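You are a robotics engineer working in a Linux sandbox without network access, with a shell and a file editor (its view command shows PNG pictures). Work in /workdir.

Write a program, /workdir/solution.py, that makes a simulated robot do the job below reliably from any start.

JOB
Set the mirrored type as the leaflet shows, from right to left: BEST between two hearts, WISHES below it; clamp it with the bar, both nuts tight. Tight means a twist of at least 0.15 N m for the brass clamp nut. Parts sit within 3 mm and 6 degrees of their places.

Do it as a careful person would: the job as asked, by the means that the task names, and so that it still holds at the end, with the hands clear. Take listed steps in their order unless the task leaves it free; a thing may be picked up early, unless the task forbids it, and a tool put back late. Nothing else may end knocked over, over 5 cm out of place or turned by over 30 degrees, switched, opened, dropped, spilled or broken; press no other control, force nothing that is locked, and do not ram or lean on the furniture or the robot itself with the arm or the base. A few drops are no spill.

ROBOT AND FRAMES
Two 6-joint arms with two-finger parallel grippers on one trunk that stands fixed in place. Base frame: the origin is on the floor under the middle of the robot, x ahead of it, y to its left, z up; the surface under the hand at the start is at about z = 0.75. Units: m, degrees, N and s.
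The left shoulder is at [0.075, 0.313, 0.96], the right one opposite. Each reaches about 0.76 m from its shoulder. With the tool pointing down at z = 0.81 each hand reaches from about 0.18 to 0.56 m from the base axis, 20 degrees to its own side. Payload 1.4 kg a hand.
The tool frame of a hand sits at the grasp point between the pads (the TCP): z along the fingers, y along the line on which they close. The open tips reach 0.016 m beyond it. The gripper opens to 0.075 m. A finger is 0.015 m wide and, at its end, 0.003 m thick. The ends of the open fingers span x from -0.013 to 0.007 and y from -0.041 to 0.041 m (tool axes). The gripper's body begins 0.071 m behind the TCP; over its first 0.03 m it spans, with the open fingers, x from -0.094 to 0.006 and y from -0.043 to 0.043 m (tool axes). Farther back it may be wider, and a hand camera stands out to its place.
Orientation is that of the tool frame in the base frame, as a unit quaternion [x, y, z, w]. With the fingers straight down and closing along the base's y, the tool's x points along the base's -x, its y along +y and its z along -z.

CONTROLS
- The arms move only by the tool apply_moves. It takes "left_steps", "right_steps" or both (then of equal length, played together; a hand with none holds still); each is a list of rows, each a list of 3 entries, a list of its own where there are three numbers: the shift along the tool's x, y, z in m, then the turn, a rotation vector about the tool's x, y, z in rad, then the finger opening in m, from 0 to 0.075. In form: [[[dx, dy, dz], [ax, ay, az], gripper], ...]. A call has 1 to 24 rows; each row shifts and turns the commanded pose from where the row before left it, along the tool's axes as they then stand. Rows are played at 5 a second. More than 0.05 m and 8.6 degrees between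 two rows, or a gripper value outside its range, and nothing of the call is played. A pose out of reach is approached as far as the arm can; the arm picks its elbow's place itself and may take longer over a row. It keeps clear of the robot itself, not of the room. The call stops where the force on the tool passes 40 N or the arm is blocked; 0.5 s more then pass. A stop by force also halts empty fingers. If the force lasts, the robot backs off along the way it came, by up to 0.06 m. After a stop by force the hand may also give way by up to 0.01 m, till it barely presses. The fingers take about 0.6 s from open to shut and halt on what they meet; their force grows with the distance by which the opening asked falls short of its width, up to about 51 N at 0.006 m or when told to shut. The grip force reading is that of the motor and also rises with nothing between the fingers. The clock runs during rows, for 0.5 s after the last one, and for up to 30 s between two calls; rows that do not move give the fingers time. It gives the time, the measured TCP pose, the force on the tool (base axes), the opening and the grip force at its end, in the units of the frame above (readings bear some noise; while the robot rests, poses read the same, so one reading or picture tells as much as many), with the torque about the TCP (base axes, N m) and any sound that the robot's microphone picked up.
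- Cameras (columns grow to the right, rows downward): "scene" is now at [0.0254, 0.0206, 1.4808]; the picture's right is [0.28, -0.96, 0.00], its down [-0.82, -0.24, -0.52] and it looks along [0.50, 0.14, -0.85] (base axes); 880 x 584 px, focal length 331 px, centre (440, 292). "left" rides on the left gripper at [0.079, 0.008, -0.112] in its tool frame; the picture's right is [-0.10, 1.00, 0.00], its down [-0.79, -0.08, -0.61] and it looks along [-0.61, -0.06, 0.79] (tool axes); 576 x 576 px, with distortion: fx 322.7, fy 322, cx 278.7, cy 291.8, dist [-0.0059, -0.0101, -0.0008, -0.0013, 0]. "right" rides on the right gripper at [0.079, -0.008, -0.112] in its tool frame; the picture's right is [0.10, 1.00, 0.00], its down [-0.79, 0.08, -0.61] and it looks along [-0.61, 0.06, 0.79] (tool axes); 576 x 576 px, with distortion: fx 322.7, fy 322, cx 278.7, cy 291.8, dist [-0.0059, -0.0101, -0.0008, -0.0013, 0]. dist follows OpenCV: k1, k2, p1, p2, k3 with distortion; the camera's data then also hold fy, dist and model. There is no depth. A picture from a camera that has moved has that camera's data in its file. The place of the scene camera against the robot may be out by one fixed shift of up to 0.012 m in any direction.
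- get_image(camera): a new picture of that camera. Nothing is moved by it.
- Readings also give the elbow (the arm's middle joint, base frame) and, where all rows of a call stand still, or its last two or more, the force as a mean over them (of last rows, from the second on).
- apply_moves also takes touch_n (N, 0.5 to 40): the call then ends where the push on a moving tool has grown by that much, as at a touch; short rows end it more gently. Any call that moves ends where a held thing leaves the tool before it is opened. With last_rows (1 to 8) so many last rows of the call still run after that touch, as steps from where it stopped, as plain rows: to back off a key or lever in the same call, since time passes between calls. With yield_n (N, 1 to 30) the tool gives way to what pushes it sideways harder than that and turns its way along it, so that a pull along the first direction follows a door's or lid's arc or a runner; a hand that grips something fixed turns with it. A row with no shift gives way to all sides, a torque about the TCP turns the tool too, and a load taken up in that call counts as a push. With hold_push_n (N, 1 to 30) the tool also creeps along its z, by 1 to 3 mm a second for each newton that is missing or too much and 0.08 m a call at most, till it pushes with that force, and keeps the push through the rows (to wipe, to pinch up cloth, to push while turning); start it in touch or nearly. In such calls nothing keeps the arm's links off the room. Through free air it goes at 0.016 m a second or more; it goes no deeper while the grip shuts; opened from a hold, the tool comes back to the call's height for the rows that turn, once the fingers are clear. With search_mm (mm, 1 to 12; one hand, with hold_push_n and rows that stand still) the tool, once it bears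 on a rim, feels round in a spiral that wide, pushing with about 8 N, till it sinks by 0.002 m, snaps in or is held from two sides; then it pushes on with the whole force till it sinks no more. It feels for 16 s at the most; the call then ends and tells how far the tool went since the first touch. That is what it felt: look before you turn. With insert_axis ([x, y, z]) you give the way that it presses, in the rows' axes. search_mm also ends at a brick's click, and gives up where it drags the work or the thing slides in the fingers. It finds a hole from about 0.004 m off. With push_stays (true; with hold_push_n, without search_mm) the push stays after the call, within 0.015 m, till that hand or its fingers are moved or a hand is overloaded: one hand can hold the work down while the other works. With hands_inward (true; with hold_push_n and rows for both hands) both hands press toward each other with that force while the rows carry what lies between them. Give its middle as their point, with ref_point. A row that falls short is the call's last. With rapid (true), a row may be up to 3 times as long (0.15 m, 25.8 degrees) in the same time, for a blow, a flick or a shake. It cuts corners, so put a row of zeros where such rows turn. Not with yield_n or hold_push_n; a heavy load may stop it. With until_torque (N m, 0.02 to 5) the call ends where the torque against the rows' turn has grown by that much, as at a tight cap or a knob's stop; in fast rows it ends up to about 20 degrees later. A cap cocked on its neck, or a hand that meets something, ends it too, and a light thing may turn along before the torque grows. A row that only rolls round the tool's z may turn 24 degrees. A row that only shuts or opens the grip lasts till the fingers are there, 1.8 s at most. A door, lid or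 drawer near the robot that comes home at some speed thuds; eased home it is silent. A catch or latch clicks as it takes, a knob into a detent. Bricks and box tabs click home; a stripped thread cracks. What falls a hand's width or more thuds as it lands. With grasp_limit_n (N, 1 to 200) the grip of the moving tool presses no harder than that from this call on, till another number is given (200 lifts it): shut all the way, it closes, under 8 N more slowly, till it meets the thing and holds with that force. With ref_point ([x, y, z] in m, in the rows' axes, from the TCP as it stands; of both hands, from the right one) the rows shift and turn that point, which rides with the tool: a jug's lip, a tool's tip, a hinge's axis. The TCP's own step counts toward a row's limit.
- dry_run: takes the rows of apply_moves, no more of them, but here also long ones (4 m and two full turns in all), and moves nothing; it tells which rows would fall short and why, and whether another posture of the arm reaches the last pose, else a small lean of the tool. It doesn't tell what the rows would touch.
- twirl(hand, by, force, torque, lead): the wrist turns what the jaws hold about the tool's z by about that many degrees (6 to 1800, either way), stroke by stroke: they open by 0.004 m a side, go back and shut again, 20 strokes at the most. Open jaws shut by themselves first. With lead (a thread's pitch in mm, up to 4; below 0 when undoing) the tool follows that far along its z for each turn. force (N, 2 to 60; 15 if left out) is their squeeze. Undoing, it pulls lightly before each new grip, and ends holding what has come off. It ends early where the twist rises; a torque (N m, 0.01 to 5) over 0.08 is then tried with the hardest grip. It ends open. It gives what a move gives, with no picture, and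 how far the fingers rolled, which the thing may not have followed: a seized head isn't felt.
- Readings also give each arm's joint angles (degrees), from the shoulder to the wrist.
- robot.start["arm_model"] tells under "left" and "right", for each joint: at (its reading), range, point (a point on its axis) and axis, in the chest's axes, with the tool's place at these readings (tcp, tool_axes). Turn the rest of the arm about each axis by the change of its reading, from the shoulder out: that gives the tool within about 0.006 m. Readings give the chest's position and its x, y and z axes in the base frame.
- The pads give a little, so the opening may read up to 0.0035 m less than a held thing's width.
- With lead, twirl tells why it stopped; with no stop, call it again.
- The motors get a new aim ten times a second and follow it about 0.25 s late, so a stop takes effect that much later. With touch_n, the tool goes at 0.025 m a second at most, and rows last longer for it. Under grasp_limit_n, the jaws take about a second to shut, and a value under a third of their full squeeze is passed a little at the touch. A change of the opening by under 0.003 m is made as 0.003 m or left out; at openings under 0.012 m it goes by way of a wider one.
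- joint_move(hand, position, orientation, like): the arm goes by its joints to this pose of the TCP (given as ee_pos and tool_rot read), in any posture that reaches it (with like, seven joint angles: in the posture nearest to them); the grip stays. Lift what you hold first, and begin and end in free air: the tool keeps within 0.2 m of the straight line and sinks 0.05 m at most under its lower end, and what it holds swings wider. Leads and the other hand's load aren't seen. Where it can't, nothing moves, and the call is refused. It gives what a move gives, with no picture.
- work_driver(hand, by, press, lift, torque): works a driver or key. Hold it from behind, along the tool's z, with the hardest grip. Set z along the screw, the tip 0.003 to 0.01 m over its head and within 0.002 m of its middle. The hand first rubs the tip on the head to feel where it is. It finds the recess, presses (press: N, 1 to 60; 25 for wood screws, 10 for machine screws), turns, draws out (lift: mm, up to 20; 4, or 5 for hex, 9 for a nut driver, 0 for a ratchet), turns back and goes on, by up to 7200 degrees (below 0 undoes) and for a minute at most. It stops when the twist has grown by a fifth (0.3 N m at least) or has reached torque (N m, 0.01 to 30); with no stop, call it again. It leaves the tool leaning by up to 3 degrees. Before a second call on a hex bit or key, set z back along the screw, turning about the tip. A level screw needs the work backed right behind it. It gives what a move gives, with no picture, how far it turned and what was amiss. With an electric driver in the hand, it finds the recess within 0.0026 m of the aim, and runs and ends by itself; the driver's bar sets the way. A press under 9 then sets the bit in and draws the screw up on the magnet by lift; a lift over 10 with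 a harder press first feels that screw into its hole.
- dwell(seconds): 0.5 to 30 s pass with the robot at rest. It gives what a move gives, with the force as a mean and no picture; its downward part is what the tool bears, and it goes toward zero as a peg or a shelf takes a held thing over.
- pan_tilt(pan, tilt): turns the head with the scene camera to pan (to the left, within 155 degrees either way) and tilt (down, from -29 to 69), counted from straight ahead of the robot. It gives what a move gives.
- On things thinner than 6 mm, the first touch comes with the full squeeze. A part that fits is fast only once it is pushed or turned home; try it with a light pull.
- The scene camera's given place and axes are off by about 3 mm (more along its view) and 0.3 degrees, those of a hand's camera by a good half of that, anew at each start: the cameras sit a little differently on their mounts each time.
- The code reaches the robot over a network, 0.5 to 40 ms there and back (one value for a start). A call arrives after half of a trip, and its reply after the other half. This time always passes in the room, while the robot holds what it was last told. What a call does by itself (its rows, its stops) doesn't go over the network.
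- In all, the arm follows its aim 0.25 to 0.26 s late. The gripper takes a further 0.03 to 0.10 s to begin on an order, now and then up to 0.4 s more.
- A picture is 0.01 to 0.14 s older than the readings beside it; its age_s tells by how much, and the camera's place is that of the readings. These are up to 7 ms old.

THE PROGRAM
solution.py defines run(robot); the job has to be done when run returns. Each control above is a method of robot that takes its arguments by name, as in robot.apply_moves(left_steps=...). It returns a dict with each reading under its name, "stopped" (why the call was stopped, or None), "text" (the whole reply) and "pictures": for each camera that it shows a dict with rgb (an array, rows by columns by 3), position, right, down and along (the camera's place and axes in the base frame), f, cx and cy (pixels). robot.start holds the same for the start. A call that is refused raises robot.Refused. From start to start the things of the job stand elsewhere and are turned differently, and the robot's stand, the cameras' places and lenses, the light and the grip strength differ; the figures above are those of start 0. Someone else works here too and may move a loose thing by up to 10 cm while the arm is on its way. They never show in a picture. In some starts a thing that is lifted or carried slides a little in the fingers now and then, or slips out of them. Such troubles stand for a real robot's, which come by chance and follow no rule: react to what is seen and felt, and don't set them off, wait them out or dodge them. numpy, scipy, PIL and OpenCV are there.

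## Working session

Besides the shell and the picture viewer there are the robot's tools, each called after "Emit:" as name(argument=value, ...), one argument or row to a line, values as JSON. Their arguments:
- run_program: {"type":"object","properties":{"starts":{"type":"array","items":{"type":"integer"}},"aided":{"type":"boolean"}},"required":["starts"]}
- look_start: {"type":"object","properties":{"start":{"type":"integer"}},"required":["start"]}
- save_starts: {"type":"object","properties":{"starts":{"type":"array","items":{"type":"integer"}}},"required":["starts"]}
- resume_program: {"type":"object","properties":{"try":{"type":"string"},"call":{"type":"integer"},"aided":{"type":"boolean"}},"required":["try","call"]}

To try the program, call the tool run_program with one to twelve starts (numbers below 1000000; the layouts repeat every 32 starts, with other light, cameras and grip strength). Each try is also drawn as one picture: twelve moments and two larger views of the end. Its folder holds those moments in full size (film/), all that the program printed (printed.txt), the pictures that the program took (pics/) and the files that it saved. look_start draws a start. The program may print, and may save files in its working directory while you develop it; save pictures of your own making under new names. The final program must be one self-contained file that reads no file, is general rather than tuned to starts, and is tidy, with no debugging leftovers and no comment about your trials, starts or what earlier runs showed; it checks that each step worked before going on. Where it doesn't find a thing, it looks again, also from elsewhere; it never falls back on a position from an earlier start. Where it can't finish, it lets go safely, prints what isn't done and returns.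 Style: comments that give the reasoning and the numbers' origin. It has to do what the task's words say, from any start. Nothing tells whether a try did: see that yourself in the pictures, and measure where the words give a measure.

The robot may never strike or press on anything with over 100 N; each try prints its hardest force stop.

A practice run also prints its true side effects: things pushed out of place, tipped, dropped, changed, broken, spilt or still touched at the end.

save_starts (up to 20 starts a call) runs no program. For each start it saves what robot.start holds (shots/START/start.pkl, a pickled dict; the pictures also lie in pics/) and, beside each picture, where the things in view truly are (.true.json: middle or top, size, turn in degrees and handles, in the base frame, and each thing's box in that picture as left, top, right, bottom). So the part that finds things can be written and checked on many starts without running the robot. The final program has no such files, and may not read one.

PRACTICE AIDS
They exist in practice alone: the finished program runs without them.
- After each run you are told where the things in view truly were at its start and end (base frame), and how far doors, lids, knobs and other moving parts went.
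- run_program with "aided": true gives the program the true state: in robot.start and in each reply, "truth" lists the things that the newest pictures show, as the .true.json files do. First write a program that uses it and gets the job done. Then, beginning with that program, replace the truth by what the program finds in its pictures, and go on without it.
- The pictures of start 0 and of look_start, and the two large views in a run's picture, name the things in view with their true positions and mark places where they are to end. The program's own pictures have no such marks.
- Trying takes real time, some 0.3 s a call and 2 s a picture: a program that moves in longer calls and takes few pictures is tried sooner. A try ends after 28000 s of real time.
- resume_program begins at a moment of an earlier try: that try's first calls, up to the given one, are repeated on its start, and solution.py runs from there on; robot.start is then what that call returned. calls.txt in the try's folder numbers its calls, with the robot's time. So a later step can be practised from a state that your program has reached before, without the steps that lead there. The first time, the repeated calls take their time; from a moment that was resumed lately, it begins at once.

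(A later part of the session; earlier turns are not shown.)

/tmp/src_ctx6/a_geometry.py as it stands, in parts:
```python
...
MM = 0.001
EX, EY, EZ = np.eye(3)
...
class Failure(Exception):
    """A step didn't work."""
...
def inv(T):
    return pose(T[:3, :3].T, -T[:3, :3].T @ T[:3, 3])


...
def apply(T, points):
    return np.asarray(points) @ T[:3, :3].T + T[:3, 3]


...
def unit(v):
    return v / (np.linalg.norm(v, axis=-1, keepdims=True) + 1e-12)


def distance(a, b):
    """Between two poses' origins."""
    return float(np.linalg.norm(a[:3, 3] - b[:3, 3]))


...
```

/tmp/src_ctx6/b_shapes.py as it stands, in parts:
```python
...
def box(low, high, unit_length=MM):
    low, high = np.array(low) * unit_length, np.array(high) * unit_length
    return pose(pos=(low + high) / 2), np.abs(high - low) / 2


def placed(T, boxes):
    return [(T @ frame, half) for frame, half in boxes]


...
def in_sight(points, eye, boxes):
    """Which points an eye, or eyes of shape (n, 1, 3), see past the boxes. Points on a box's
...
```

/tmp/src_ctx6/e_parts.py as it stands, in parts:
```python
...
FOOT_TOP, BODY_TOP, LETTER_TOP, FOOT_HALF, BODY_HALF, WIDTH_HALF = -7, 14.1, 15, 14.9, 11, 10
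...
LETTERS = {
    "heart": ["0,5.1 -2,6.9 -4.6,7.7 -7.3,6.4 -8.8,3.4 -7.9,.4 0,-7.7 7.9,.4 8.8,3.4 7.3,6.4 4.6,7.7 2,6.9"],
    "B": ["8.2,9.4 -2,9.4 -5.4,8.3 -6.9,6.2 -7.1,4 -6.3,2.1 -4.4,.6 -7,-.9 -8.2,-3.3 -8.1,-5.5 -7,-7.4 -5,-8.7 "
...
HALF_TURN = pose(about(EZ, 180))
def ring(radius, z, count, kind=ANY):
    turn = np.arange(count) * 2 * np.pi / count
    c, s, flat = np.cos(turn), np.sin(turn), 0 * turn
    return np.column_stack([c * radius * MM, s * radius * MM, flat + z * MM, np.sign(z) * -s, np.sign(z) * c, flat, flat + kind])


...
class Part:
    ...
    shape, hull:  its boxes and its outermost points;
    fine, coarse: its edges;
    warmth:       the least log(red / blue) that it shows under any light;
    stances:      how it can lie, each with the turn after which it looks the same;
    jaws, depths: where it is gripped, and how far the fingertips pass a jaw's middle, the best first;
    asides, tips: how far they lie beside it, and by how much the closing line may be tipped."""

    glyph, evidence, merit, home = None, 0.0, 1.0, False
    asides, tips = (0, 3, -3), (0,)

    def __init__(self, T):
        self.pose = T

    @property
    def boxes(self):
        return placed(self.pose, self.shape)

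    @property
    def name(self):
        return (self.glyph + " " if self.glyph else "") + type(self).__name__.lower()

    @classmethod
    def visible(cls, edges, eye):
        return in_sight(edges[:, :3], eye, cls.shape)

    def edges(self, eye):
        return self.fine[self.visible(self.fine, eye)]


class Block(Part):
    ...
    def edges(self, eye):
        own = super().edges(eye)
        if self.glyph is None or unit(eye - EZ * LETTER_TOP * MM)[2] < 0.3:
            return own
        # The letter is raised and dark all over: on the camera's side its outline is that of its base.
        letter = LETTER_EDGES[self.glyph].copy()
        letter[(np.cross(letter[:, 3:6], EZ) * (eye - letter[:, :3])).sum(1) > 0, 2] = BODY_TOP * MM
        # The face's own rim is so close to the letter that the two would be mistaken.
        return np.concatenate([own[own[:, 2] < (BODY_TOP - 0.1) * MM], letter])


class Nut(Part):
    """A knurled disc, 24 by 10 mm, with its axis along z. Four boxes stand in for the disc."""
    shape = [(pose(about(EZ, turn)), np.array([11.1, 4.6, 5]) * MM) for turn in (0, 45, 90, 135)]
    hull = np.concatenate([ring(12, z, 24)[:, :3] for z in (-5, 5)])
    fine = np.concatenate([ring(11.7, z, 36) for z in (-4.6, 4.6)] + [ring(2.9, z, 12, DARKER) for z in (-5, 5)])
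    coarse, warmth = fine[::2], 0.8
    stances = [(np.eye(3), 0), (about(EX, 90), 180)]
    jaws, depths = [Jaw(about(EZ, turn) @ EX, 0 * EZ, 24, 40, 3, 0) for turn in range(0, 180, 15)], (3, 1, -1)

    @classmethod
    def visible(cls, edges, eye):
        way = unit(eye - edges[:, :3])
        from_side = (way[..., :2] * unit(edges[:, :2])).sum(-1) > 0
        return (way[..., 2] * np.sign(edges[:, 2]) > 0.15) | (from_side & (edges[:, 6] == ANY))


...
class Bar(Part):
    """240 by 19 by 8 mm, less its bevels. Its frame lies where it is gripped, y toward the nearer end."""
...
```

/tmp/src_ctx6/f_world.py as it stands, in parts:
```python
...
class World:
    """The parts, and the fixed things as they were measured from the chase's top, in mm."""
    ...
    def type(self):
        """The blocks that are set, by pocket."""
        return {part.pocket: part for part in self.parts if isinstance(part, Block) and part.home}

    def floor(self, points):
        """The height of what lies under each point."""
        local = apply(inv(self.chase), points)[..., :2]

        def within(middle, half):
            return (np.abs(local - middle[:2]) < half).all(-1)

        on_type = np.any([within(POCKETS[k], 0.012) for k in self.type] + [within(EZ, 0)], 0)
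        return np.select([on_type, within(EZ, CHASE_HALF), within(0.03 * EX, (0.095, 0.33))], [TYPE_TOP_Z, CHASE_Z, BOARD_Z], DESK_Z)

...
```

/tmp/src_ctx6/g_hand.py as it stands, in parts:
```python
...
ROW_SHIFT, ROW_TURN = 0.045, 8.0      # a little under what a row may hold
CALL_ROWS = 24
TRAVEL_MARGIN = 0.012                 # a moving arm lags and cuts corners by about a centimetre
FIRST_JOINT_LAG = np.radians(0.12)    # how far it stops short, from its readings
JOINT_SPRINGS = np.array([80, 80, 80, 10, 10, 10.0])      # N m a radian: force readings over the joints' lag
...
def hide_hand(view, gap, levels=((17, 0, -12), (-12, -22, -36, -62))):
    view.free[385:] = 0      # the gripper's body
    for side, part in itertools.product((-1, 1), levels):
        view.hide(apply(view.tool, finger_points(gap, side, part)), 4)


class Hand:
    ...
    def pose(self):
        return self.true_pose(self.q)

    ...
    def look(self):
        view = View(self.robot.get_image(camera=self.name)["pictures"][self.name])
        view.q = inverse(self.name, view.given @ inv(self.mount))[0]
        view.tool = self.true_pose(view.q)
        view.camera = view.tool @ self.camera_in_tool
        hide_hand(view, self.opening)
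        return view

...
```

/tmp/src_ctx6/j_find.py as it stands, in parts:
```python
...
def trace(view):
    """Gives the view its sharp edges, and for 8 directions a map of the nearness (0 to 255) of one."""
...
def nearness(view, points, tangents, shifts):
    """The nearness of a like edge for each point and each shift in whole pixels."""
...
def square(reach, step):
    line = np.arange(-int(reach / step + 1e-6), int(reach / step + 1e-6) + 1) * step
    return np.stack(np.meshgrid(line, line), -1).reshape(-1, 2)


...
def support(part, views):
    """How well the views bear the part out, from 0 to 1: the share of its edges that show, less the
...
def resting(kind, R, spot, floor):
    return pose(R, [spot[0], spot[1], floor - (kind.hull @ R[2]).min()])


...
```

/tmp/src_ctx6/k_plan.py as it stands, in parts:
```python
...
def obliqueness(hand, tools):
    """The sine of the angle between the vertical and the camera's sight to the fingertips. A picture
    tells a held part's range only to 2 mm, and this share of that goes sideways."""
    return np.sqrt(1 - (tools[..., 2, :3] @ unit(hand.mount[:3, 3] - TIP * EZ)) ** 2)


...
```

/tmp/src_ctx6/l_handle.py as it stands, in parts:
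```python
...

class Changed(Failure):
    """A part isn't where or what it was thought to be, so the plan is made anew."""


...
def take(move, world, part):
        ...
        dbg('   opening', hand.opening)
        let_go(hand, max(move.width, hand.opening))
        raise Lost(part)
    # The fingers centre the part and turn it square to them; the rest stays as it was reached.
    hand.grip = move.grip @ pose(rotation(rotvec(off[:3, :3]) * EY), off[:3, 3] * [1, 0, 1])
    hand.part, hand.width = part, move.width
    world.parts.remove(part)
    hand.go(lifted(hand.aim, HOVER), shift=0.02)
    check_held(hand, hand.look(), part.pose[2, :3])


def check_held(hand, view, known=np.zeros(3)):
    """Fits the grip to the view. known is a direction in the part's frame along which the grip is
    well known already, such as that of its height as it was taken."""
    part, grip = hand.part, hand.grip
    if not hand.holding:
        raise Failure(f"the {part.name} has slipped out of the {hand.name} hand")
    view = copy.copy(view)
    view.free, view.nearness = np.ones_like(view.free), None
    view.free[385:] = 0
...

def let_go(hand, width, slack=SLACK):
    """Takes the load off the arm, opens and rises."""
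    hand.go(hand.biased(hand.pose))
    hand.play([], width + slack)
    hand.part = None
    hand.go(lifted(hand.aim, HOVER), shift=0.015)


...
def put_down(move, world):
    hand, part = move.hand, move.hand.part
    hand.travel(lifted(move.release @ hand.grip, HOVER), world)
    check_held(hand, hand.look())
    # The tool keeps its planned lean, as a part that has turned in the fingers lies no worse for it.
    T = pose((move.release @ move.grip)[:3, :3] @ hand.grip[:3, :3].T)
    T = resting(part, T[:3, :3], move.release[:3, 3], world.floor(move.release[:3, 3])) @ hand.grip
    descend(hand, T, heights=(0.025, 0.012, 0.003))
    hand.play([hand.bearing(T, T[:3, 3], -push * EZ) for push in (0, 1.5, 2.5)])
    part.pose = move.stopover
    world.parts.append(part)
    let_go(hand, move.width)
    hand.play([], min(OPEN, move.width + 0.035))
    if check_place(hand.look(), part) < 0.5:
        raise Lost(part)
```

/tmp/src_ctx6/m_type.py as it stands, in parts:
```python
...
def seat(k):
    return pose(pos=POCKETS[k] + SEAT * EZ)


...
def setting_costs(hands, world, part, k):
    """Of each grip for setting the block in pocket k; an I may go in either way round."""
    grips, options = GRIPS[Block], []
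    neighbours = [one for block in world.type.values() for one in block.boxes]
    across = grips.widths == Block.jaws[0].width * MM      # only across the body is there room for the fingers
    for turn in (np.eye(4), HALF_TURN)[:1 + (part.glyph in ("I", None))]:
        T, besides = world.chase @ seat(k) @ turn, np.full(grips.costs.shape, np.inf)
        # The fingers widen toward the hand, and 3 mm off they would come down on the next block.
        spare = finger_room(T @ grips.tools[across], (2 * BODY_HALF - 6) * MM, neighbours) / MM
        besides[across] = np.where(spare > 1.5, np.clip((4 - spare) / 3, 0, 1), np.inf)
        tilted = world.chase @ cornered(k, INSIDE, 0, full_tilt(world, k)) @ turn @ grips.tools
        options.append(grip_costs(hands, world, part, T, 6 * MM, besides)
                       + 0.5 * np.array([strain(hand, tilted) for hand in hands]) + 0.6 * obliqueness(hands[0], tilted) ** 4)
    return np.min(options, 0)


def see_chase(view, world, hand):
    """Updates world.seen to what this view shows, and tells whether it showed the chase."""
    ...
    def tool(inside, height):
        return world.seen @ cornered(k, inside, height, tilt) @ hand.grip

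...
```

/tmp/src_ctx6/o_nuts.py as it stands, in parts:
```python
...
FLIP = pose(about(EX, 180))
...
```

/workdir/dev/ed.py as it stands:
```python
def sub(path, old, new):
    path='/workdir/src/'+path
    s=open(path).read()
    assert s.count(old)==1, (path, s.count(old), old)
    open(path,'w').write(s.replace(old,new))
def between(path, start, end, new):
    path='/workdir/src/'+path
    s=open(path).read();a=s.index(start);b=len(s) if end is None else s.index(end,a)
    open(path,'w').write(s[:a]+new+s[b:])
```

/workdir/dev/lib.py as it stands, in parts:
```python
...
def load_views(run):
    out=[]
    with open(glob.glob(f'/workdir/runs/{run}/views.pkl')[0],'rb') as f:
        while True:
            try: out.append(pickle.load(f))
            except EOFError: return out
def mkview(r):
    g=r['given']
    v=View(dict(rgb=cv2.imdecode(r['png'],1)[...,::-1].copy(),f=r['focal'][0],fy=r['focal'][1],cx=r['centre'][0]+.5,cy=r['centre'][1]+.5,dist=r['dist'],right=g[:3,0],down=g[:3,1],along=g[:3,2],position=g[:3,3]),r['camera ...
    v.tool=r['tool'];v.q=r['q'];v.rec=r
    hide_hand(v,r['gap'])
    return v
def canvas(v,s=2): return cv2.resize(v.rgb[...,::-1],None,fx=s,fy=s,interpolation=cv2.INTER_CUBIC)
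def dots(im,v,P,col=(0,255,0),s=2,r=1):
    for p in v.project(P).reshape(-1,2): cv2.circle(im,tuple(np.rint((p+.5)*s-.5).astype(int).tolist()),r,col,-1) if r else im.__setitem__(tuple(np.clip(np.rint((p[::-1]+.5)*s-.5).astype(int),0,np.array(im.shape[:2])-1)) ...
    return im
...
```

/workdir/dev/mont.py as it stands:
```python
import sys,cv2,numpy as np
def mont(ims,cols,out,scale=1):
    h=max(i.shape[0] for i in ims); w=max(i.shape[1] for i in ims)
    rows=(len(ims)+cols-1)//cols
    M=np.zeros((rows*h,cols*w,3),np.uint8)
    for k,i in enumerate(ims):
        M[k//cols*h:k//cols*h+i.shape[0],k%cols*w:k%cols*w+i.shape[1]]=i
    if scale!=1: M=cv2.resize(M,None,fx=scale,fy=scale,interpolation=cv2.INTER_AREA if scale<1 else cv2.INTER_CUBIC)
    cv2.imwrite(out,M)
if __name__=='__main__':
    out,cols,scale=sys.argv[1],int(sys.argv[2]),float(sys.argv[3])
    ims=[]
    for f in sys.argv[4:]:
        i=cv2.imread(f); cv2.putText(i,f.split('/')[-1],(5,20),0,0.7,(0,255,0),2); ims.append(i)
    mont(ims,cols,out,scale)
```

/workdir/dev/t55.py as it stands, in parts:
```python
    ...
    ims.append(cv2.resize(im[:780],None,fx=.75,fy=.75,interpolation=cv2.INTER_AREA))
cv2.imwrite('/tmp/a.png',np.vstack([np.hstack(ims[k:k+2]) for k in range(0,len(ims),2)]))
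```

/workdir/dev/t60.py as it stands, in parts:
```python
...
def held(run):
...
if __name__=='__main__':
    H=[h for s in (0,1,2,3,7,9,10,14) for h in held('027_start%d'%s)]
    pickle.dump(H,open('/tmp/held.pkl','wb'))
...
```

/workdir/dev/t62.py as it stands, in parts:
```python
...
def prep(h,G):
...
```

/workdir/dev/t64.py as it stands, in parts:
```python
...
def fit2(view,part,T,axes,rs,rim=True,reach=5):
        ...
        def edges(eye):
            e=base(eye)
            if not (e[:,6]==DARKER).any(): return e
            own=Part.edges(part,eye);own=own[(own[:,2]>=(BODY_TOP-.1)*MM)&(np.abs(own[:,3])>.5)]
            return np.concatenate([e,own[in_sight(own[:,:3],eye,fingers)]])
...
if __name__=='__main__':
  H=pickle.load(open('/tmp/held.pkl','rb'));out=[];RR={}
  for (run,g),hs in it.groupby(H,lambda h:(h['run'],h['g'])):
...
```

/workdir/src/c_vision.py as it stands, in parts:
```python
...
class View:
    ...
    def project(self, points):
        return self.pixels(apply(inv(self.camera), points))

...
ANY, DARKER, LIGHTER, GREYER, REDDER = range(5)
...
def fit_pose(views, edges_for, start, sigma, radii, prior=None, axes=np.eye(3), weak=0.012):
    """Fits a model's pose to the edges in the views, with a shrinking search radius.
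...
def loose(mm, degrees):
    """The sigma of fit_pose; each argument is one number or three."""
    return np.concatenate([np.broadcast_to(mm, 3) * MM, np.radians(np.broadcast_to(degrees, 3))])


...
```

```bash
cd /workdir/dev
cat > t63.py <<'E'
from t64 import *
H=pickle.load(open('/tmp/held.pkl','rb'));ims=[]
for a in sys.argv[1:]:
    s,i=a.split(':');h=[h for h in H if h['run']=='027_start'+s and h['i']==int(i)][0]
    G=[k for k in H if k['run']==h['run'] and k['g']==h['g']][0]['r']['grip']
    view,part,T,axes=prep(h,G);f=fit2(view,part,T,axes,(.03,));T=part.pose;print(a,f)
    raw=canvas(view,4);raw=np.clip(255*(raw/255.)**.7,0,255).astype(np.uint8);im=raw.copy();E=part.edges(apply(inv(T),view.camera[:3,3]));dots(im,view,apply(T,E[:,:3]),(0,255,0),4,1)
    ed=cv2.resize(view.edges.astype(np.uint8),None,fx=4,fy=4,interpolation=0)>0;im[ed]=im[ed]//2+np.uint8([0,0,127])
    c=((view.project(T[:3,3])+.5)*4).astype(int)
    cr=lambda x:x[c[1]-170:c[1]+170,c[0]-150:c[0]+150]
    o=np.vstack([cr(raw),cr(im)]);cv2.putText(o,a,(3,14),0,.5,(0,255,255),1);ims.append(o)
cv2.imwrite('/tmp/a.png',np.hstack(ims))
E
python3 t63.py 0:170 0:171 3:386 3:387 1:144 1:145
```

```text
0:170 [(array([ 1.11, -1.  , -0.  ]), np.float64(0.6466938997821349))]
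0:171 [(array([-0.14, -0.69, -0.  ]), np.float64(0.6275435729847494))]
3:386 [(array([-0.89,  0.73,  0.  ]), np.float64(0.5171420897125973))]
3:387 [(array([ 0.53,  0.66, -0.  ]), np.float64(0.6184958366908405))]
1:144 [(array([ 0.  , -0.48,  0.  ]), np.float64(0.7617391304347836))]
1:145 [(array([ 1.97, -0.45,  0.  ]), np.float64(0.7997227856659911))]
```

View /tmp/a.png

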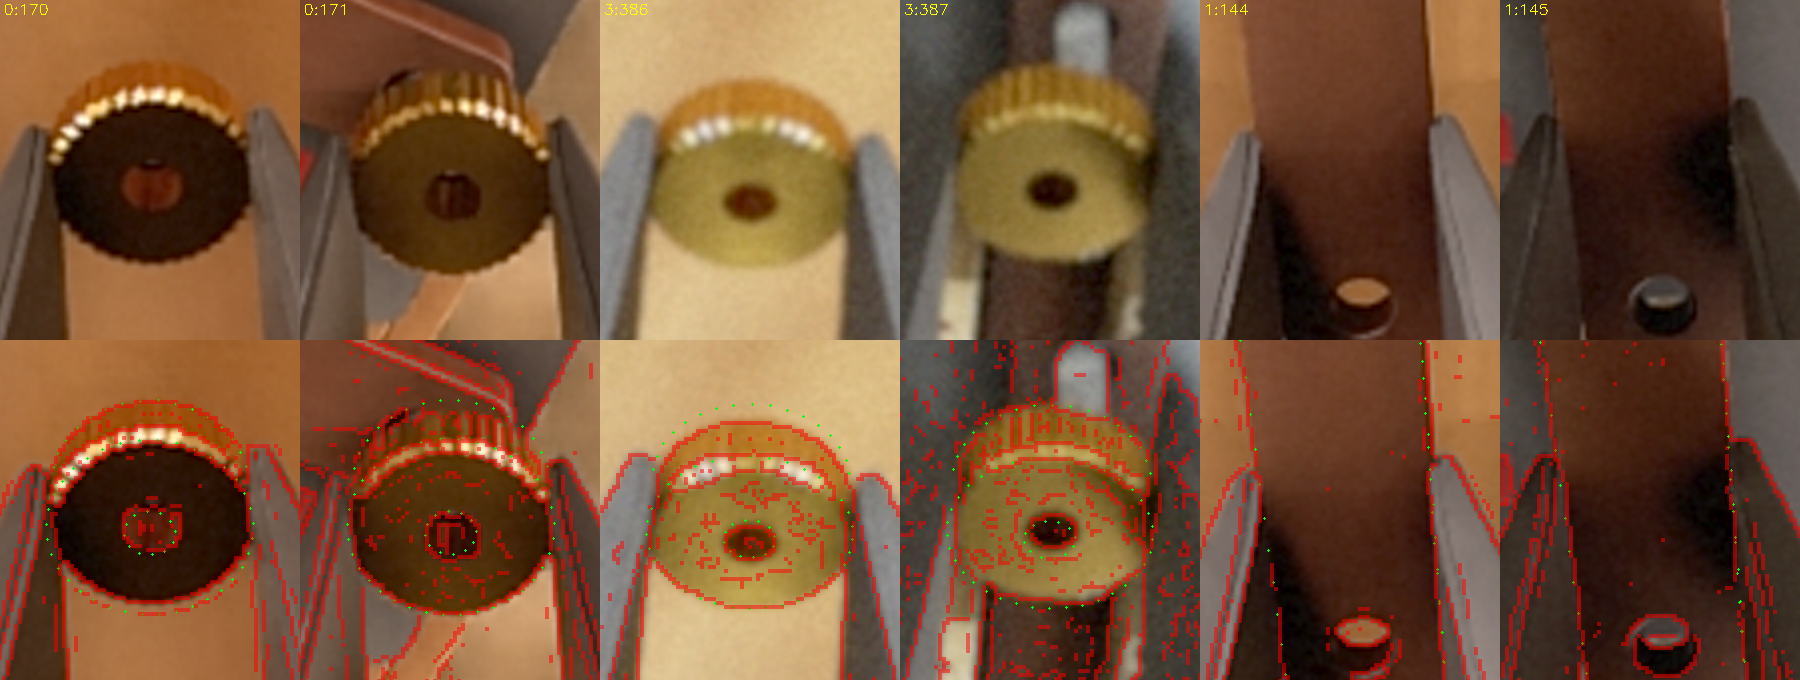

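```bash
cd /workdir/dev; cat > t67.py <<'E'
from t64 import *
H=pickle.load(open('/tmp/held.pkl','rb'));V=[]
for (run,g),hs in it.groupby(H,lambda h:(h['run'],h['g'])):
    hs=list(hs);G=hs[0]['r']['grip']
    if hs[0]['kind']!='Nut': continue
    for h in hs[:2]:
        if (h['r']['grip'][:3,:3]@G[:3,:3].T).trace()<2: G=FLIP@G
        V.append(prep(h,G))
for r,z,hole,hk in [(11.7,4.6,2.9,DARKER),(11.4,4.3,2.9,DARKER),(11.4,4.0,2.9,DARKER),(11.1,4.3,2.9,DARKER),(11.1,4.6,2.9,DARKER),(10.8,4.6,2.9,DARKER),(10.8,5,2.9,DARKER),(11.7,4,2.9,DARKER),(11.1,4.3,2.6,DARKER),(11.1,4.3,3.2,DARKER)]:
    Nut.fine=np.concatenate([ring(r,zz,36) for zz in (-z,z)]+[ring(hole,zz,12,hk) for zz in (-5,5)])
    F=[fit2(*v,(.03,5)) for v in V];u=np.array([f[0][0][0] for f in F]).reshape(-1,2)
    print(r,z,hole,'merit %.3f'%np.mean([f[0][1] for f in F]),'change',np.percentile(np.abs(np.diff(u)),[50,80,100]),'mean u %.2f'%u.mean(),'range',np.percentile([f[1][0][2] for f in F],[20,50,80]))
E
python3 t67.py
```

```text
11.7 4.6 2.9 merit 0.588 change [0.44 1.13 1.43] mean u 0.24 range [-5.48 -2.63 -0.31]
11.4 4.3 2.9 merit 0.663 change [0.08 0.15 0.55] mean u 0.42 range [-2.75 -1.1   0.89]
11.4 4.0 2.9 merit 0.668 change [0.07 0.22 0.42] mean u 0.40 range [-0.64  0.97  1.89]
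11.1 4.3 2.9 merit 0.698 change [0.08 0.19 0.41] mean u 0.54 range [-0.09  1.29  2.  ]
11.1 4.6 2.9 merit 0.696 change [0.06 0.08 0.23] mean u 0.45 range [-1.43 -0.2   1.09]
10.8 4.6 2.9 merit 0.697 change [0.05 0.11 0.2 ] mean u 0.33 range [1.54 2.79 4.04]
10.8 5 2.9 merit 0.691 change [0.06 0.1  0.26] mean u 0.18 range [1.21 2.34 3.82]
11.7 4 2.9 merit 0.635 change [0.1  0.26 0.38] mean u 0.24 range [-1.94 -0.66  0.25]
11.1 4.3 2.6 merit 0.684 change [0.07 0.26 0.64] mean u 0.54 range [-0.18  1.36  2.2 ]
11.1 4.3 3.2 merit 0.702 change [0.06 0.17 0.61] mean u 0.53 range [-0.22  0.83  1.89]
```

```bash
cd /workdir/dev; cat > t68.py <<'E'
from t64 import *
H=pickle.load(open('/tmp/held.pkl','rb'));V=[]
for (run,g),hs in it.groupby(H,lambda h:(h['run'],h['g'])):
    hs=list(hs);G=hs[0]['r']['grip']
    if hs[0]['kind']!='Bar': continue
    for h in hs[:2]: V.append(prep(h,G))
base=Bar.fine
def vis(cls,edges,eye):
    off=edges[:,:2]-[0,.016];inhole=np.hypot(*off.T)<.005
    way=eye-edges[:,:3];up=off+way[...,:2]/way[...,2:]*(np.sign(way[...,2:])*.0038-edges[:,2:3])
    return np.where(inhole,np.linalg.norm(up,axis=-1)<np.hypot(*off.T)+1e-5,in_sight(edges[:,:3],eye,cls.shape))
Bar.visible=classmethod(vis)
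for r in (0,3.2,3.5,3.8):
    Bar.fine=np.concatenate([base]+[ring(r,z,24)+[0,.016,0,0,0,0,0] for z in (-3.8,3.8) if r])
    F=[fit2(*v,(.03,5)) for v in V];u=np.array([f[0][0][0] for f in F]).reshape(-1,2)
    print(r,'merit %.3f'%np.mean([f[0][1] for f in F]),u.T.tolist().__repr__()[:0],u[:,0],np.diff(u)[:,0],'range',np.array([f[1][0][2] for f in F]))
    if r==3.5:
        ims=[]
        for view,part,T,axes in V[1::2]:
            fit2(view,part,T,axes,(.03,));T=part.pose
            im=canvas(view,3);im=np.clip(255*(im/255.)**.7,0,255).astype(np.uint8);E=part.edges(apply(inv(T),view.camera[:3,3]));dots(im,view,apply(T,E[:,:3]),(0,255,0),3,0)
            c=((view.project(apply(T,[0,.01,0]))+.5)*3).astype(int);ims.append(im[c[1]-200:c[1]+200,c[0]-110:c[0]+110])
        cv2.imwrite('/tmp/a.png',np.hstack(ims))
E
python3 t68.py
```

```text
0 merit 0.751  [ 0.96 -2.65  0.    1.3   1.72 -2.04 -1.73  0.41] [-0.03 -0.01  1.96  0.04  0.03  0.04 -0.01  0.08] range [ 2.37  0.37  3.33  2.97  5.17  0.07  0.4   6.94  3.54  0.9   1.31  2.46  3.54  3.53 -1.97 -1.62]
3.2 merit 0.700  [ 0.99 -2.59  0.05  1.27  1.78 -2.26 -1.72  0.4 ] [-0.01 -0.05  1.88  0.09  0.    0.03  0.01  0.14] range [ 2.23  0.09  3.08  2.77  4.95  0.18  6.77  5.27  3.74  0.74  1.23  1.76  3.29  3.76 -1.26 -1.73]
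3.5 merit 0.726  [ 0.9  -2.69 -0.06  1.21  1.72 -2.11 -1.76  0.48] [ 0.05  0.03  2.13  0.25  0.01 -0.03 -0.    0.1 ] range [ 2.34  0.2   2.43  2.33  1.11 -0.22  6.13  4.7   3.5   1.08  0.88  2.55  3.69  3.79 -1.9  -1.68]
3.8 merit 0.745  [ 0.88 -2.73 -0.09  1.19  1.64 -1.84 -1.79  0.48] [ 0.07  0.06  2.1   0.08  0.02  0.   -0.02  0.  ] range [ 2.29  0.31  2.05  2.08  1.02  0.29 -0.09  1.75  3.07  1.09 -0.17  0.27  3.44  2.71 -2.64 -1.58]
```

View /tmp/a.png

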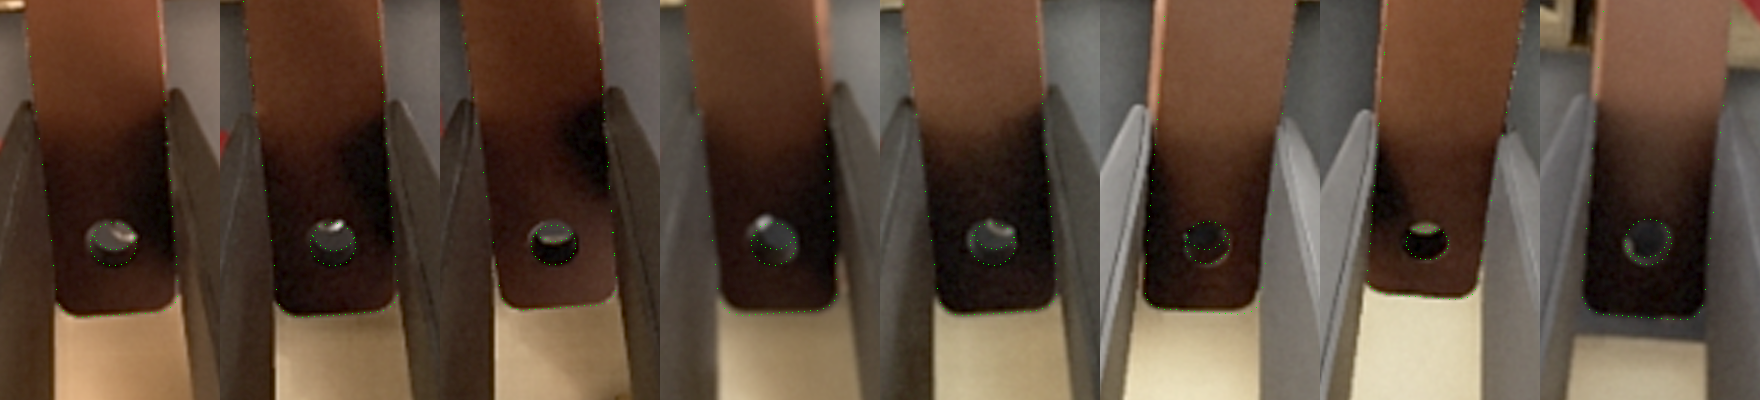

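```bash
cd /workdir/dev; python3 - <<'E'
from ed import *
# ---- parts
sub('e_parts.py','''    "heart": ["0,5.1 -2,6.9 -4.6,7.7 -7.3,6.4 -8.8,3.4 -7.9,.4 0,-7.7 7.9,.4 8.8,3.4 7.3,6.4 4.6,7.7 2,6.9"],''',
'''    "heart": ["0,5 -2,6.8 -4.5,7.6 -7.2,6.3 -8.65,3.35 -7.8,.4 0,-7.6 7.8,.4 8.65,3.35 7.2,6.3 4.5,7.6 2,6.8"],''')
sub('e_parts.py','''    asides, tips = (0, 3, -3), (0,)

''','''    asides, tips = (0, 3, -3), (0,)
    screens = ()      # boxes that may hide some of it

''')
sub('e_parts.py','''    def edges(self, eye):
        return self.fine[self.visible(self.fine, eye)]
''','''    def own_edges(self, eye):
        return self.fine[self.visible(self.fine, eye)]

    def edges(self, eye):
        """Those that show to an eye at this place in the part's frame."""
        own = self.own_edges(eye)
        return own[in_sight(own[:, :3], eye, placed(inv(self.pose), self.screens))] if self.screens else own
''')
sub('e_parts.py','''    def edges(self, eye):
        own = super().edges(eye)
''','''    def own_edges(self, eye):
        own = super().own_edges(eye)
''')
sub('e_parts.py','''        # The face's own rim is so close to the letter that the two would be mistaken.
        return np.concatenate([own[own[:, 2] < (BODY_TOP - 0.1) * MM], letter])
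''','''        # The face's own rim is so close to the letter that the two would be mistaken from afar.
        return np.concatenate([own[(own[:, 2] < (BODY_TOP - 0.1) * MM) | (np.linalg.norm(eye) < 0.165)], letter])
''')
sub('e_parts.py','''ring(11.7, z, 36) for z in (-4.6, 4.6)] + [ring(2.9, z, 12, DARKER)''','''ring(11.1, z, 36) for z in (-4.6, 4.6)] + [ring(3.1, z, 12, DARKER)''')
sub('e_parts.py','''    """A knurled disc, 24 by 10 mm, with its axis along z. Four boxes stand in for the disc."""''',
'''    """A knurled disc, 24 by 10 mm less its bevels, with its axis along z. Four boxes stand in for it."""''')
# ---- in hand
between('l_handle.py','def check_held','def let_go','''def check_held(hand, view, world):
    """Fits the grip to the view, and returns the support. Between the flat pads a part may slide by
    some millimetres, but it keeps its turn, which one picture tells far worse than the taking did."""
    part, grip = copy.copy(hand.part), hand.grip
    if not hand.holding:
        raise Failure(f"the {part.name} has slipped out of the {hand.name} hand")
    view = copy.copy(view)
    view.free, view.nearness = np.ones_like(view.free), None
    view.free[BODY_ROW:] = 0
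    trace(view)
    half = hand.width / MM / 2
    fingers = placed(view.tool, [box((-60, side * (half + 0.3), -60), (6.5, side * (half + 9), 16)) for side in (-1, 1)])
    part.pose, part.screens = view.tool @ inv(grip), fingers + world.type_boxes
    eye = apply(inv(part.pose), view.camera[:3, 3])
    across = unit(np.cross(grip[:3, 1], eye - apply(grip, 0.01 * EZ)))
    axes = np.stack([across, grip[:3, 1], np.cross(across, grip[:3, 1])], 1)      # the last one toward the camera
    edges = part.edges(eye)
    if len(edges) < 25:
        return 0.0
    moves = square(9, 0.4)
    moves = moves[np.abs(moves[:, 1]) < 3]
    places = apply(part.pose, moves @ axes[:, :2].T * MM)
    shifts = np.rint(view.project(places) - view.project(part.pose[:3, 3])).astype(int)
    scores = nearness(view, apply(part.pose, edges[:, :3]), edges[:, 3:6] @ part.pose[:3, :3].T, shifts).mean(0) / 255
    part.pose = pose(part.pose[:3, :3], places[np.argmax(scores - np.abs(moves) @ [0.004, 0.01])])
    part.pose = fit_pose([view], part.edges, part.pose, loose((1, 1, 2), 0.01), (3, 2, 2), axes=axes)[0]
    merit = support(part, [view])
    if merit > HELD_MERIT:
        hand.grip = inv(part.pose) @ view.tool
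    return merit


''')
sub('l_handle.py','''class Changed(Failure):''','''HELD_MERIT = 0.5      # the support from which a held part counts as seen; most have 0.6 to 0.8


class Changed(Failure):''')
sub('l_handle.py','check_held(hand, hand.look(), part.pose[2, :3])','check_held(hand, hand.look(), world)')
sub('l_handle.py','''    check_held(hand, hand.look())
    # The tool keeps its planned lean, as a part that has turned in the fingers lies no worse for it.
    T = pose((move.release @ move.grip)[:3, :3] @ hand.grip[:3, :3].T)
    T = resting(part, T[:3, :3], move.release[:3, 3], world.floor(move.release[:3, 3])) @ hand.grip
''','''    check_held(hand, hand.look(), world)
    T = move.release @ hand.grip
''')
sub('g_hand.py','view.free[385:] = 0      # the gripper\'s body','view.free[BODY_ROW:] = 0')
sub('g_hand.py','CALL_ROWS = 24\n','CALL_ROWS = 24\nBODY_ROW = 385                        # from here down a hand\'s camera shows the gripper\'s body\n')
sub('f_world.py','''    def floor(self, points):''','''    @property
    def type_boxes(self):
        return [one for k in self.type for one in placed(self.seen @ seat(k), Block.shape)]

    def floor(self, points):''')
sub('m_type.py','''    neighbours = [one for block in world.type.values() for one in block.boxes]
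''','')
sub('m_type.py','(2 * BODY_HALF - 6) * MM, neighbours)','(2 * BODY_HALF - 6) * MM, world.type_boxes)')
sub('m_type.py','0.6 * obliqueness(hands[0], tilted) ** 4','1.2 * obliqueness(hands[0], tilted) ** 6')
E
cat > t69.py <<'E'
from lib import *
import itertools as it,types
dbg=lambda *a:None
H=pickle.load(open('/tmp/held.pkl','rb'));RR={};rows=[]
for (run,g),hs in it.groupby(H,lambda h:(h['run'],h['g'])):
    hs=list(hs);G=hs[0]['r']['grip']
    if run not in RR: RR={run:load_views(run)};C=pickle.load(open(f'/workdir/runs/{run}/C.pkl','rb'))['C']
    if not hs[-1]['r']['tag'].startswith('set'): continue
    k=int(hs[-1]['r']['tag'][3:])
    part=Block(None);part.glyph=hs[0]['glyph']
    hand=types.SimpleNamespace(part=part,grip=G,holding=True,width=hs[0]['r']['width'],name='x')
    for n,h in enumerate(hs):
        r=h['r'];W=World(C);W.seen=r['seen']
        for kind,T,glyph in r['parts'][:-1]:
            p=globals()[kind](T);p.glyph=glyph
            for j in range(12):
                if kind=='Block' and distance(T,C@seat(j))<1e-5: p.home=True;p.pocket=j
            W.parts.append(p)
        if h['glyph']=='I' and (r['grip'][:3,:3]@hand.grip[:3,:3].T).trace()<1: hand.grip=HALF_TURN@hand.grip
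        v=mkview(r);before=hand.grip
        if n: see_chase(v,W,hand)
        m=check_held(hand,v,W)
        rel=inv(W.seen@seat(k))@v.tool@inv(hand.grip)
        if n>1 and rel[2,3]<.012:
            t=h['t'];tz=(t['centre'][2]-.780)*1000
            old=inv(W.seen@seat(k))@v.tool@inv(before)
            sight=unit(apply(inv(W.seen@seat(k)),v.camera[:3,3]))
            rows.append((run[9:],h['i'],k,r['hand'][0],m,*rel[:3,3]*1000,*old[:3,3]*1000,np.linalg.norm(np.cross(rel[:3,3]*1000,sight)),sight[2],tz,t['tilt'],RR[run][h['i']+1]['tag']=='proof'))
            hand.grip=before
pickle.dump(rows,open('/tmp/t69.pkl','wb'))
ok=np.array([r[4:13] for r in rows if r[13]<1.5]);print(len(ok),np.percentile(ok,[0,5,50,95,100],0))
for r in rows:
    if r[13]>=1.5 or r[11]>1.3 or abs(r[7])>2 or r[4]<.55: print('%2s %3d k%2d %s m%.2f new %5.1f %5.1f %5.1f old %5.1f %5.1f %5.1f across %.1f sz %.2f | truth z %2.0f tilt %2.0f %s'%r)
E
time python3 t69.py
```

```text
Traceback (most recent call last):
  File "/workdir/dev/t69.py", line 21, in <module>
    if n: see_chase(v,W,hand)
          ~~~~~~~~~^^^^^^^^^^
  File "/workdir/src/m_type.py", line 72, in see_chase
    dbg('   chase', (T - world.chase)[:3, 3] * 1000, '%.2f' % share, count, len(fits))
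    ^^^
NameError: name 'dbg' is not defined

real	0m1.492s
user	0m1.449s
sys	0m0.311s
```

```bash
cd /workdir/dev; echo "def dbg(*a): pass" >> lib.py; time python3 t69.py
```

```text
90 [[ 0.5  -2.4  -4.2  -3.57 -2.53 -4.29 -2.82  0.06  0.19]
 [ 0.55 -0.84 -1.6  -1.88 -0.84 -1.6  -1.97  0.11  0.37]
 [ 0.66 -0.23  0.1  -0.14 -0.25  0.48 -0.57  0.48  0.65]
 [ 0.77  0.25  2.06  1.    0.11  2.27  0.57  1.81  0.97]
 [ 0.8   1.36 19.31  1.69  0.52 18.41  1.23 13.37  1.  ]]
 1  36 k 0 r m0.58 new  -1.2   1.9  -2.8 old  -1.3   1.9  -2.8 across 1.2 sz 0.74 | truth z  0 tilt  0 True
 1  83 k 6 r m0.50 new   0.6   1.9  -1.3 old   0.5   1.7  -1.3 across 0.8 sz 0.72 | truth z  0 tilt  1 True
 2  38 k 0 l m0.79 new  -0.4  19.3  -1.9 old  -0.3  18.4  -2.8 across 13.4 sz 0.61 | truth z  0 tilt  3 False
 2  45 k 1 l m0.75 new   0.4  22.0   5.2 old   0.5  22.1   5.0 across 3.7 sz 0.38 | truth z  5 tilt  3 False
 2  47 k 1 l m0.75 new  -0.5  20.1   5.5 old  -0.4  19.0   5.0 across 2.9 sz 0.39 | truth z  6 tilt  3 True
 3  41 k 0 r m0.51 new  -0.1   0.5   0.4 old  -0.5   1.8  -0.8 across 0.6 sz 0.53 | truth z  0 tilt  2 True
 3  46 k 1 r m0.58 new   1.2   2.1   1.0 old  -0.2   1.8  -0.7 across 2.1 sz 0.37 | truth z  0 tilt  1 True
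 3  96 k 3 r m0.54 new   1.4   0.5   0.2 old   0.1   0.8   0.4 across 1.4 sz 0.39 | truth z  0 tilt  2 True
 3 319 k 6 r m0.56 new  -0.9   4.4   1.7 old  -0.2   1.7  -0.7 across 4.1 sz 0.61 | truth z  0 tilt  2 True
 3 333 k 8 r m0.55 new  -0.5   0.0   0.3 old  -0.4   1.0  -0.1 across 0.5 sz 0.53 | truth z  0 tilt  1 True
 3 357 k10 l m0.63 new  -0.2   4.5   2.8 old  -0.2   3.0   2.2 across 1.1 sz 0.35 | truth z  2 tilt 18 True
 7  56 k 3 r m0.70 new   0.2  23.8   1.4 old   0.2  23.9   1.6 across 18.0 sz 0.71 | truth z  3 tilt  4 False
 7 122 k 9 r m0.62 new  -6.6   1.0   6.0 old  -6.6   1.1   5.9 across 8.1 sz 0.79 | truth z  6 tilt  2 False
 7 124 k 9 r m0.58 new  -2.4   2.0   0.3 old  -2.5   2.6  -0.3 across 2.9 sz 0.77 | truth z  0 tilt  0 True
 7 156 k11 r m0.64 new  -7.9   2.3   6.0 old  -7.9   2.5   5.9 across 10.1 sz 0.51 | truth z  6 tilt  4 False
10  47 k 1 l m0.80 new  -2.8   2.1   5.6 old  -2.8   2.1   5.2 across 3.4 sz 1.00 | truth z  6 tilt  0 False
10 167 k 9 r m0.55 new   0.2   1.2  -3.6 old  -0.5   2.1  -0.4 across 2.9 sz 0.38 | truth z  0 tilt  3 True
real	0m49.162s
user	0m48.511s
sys	0m1.456s
```

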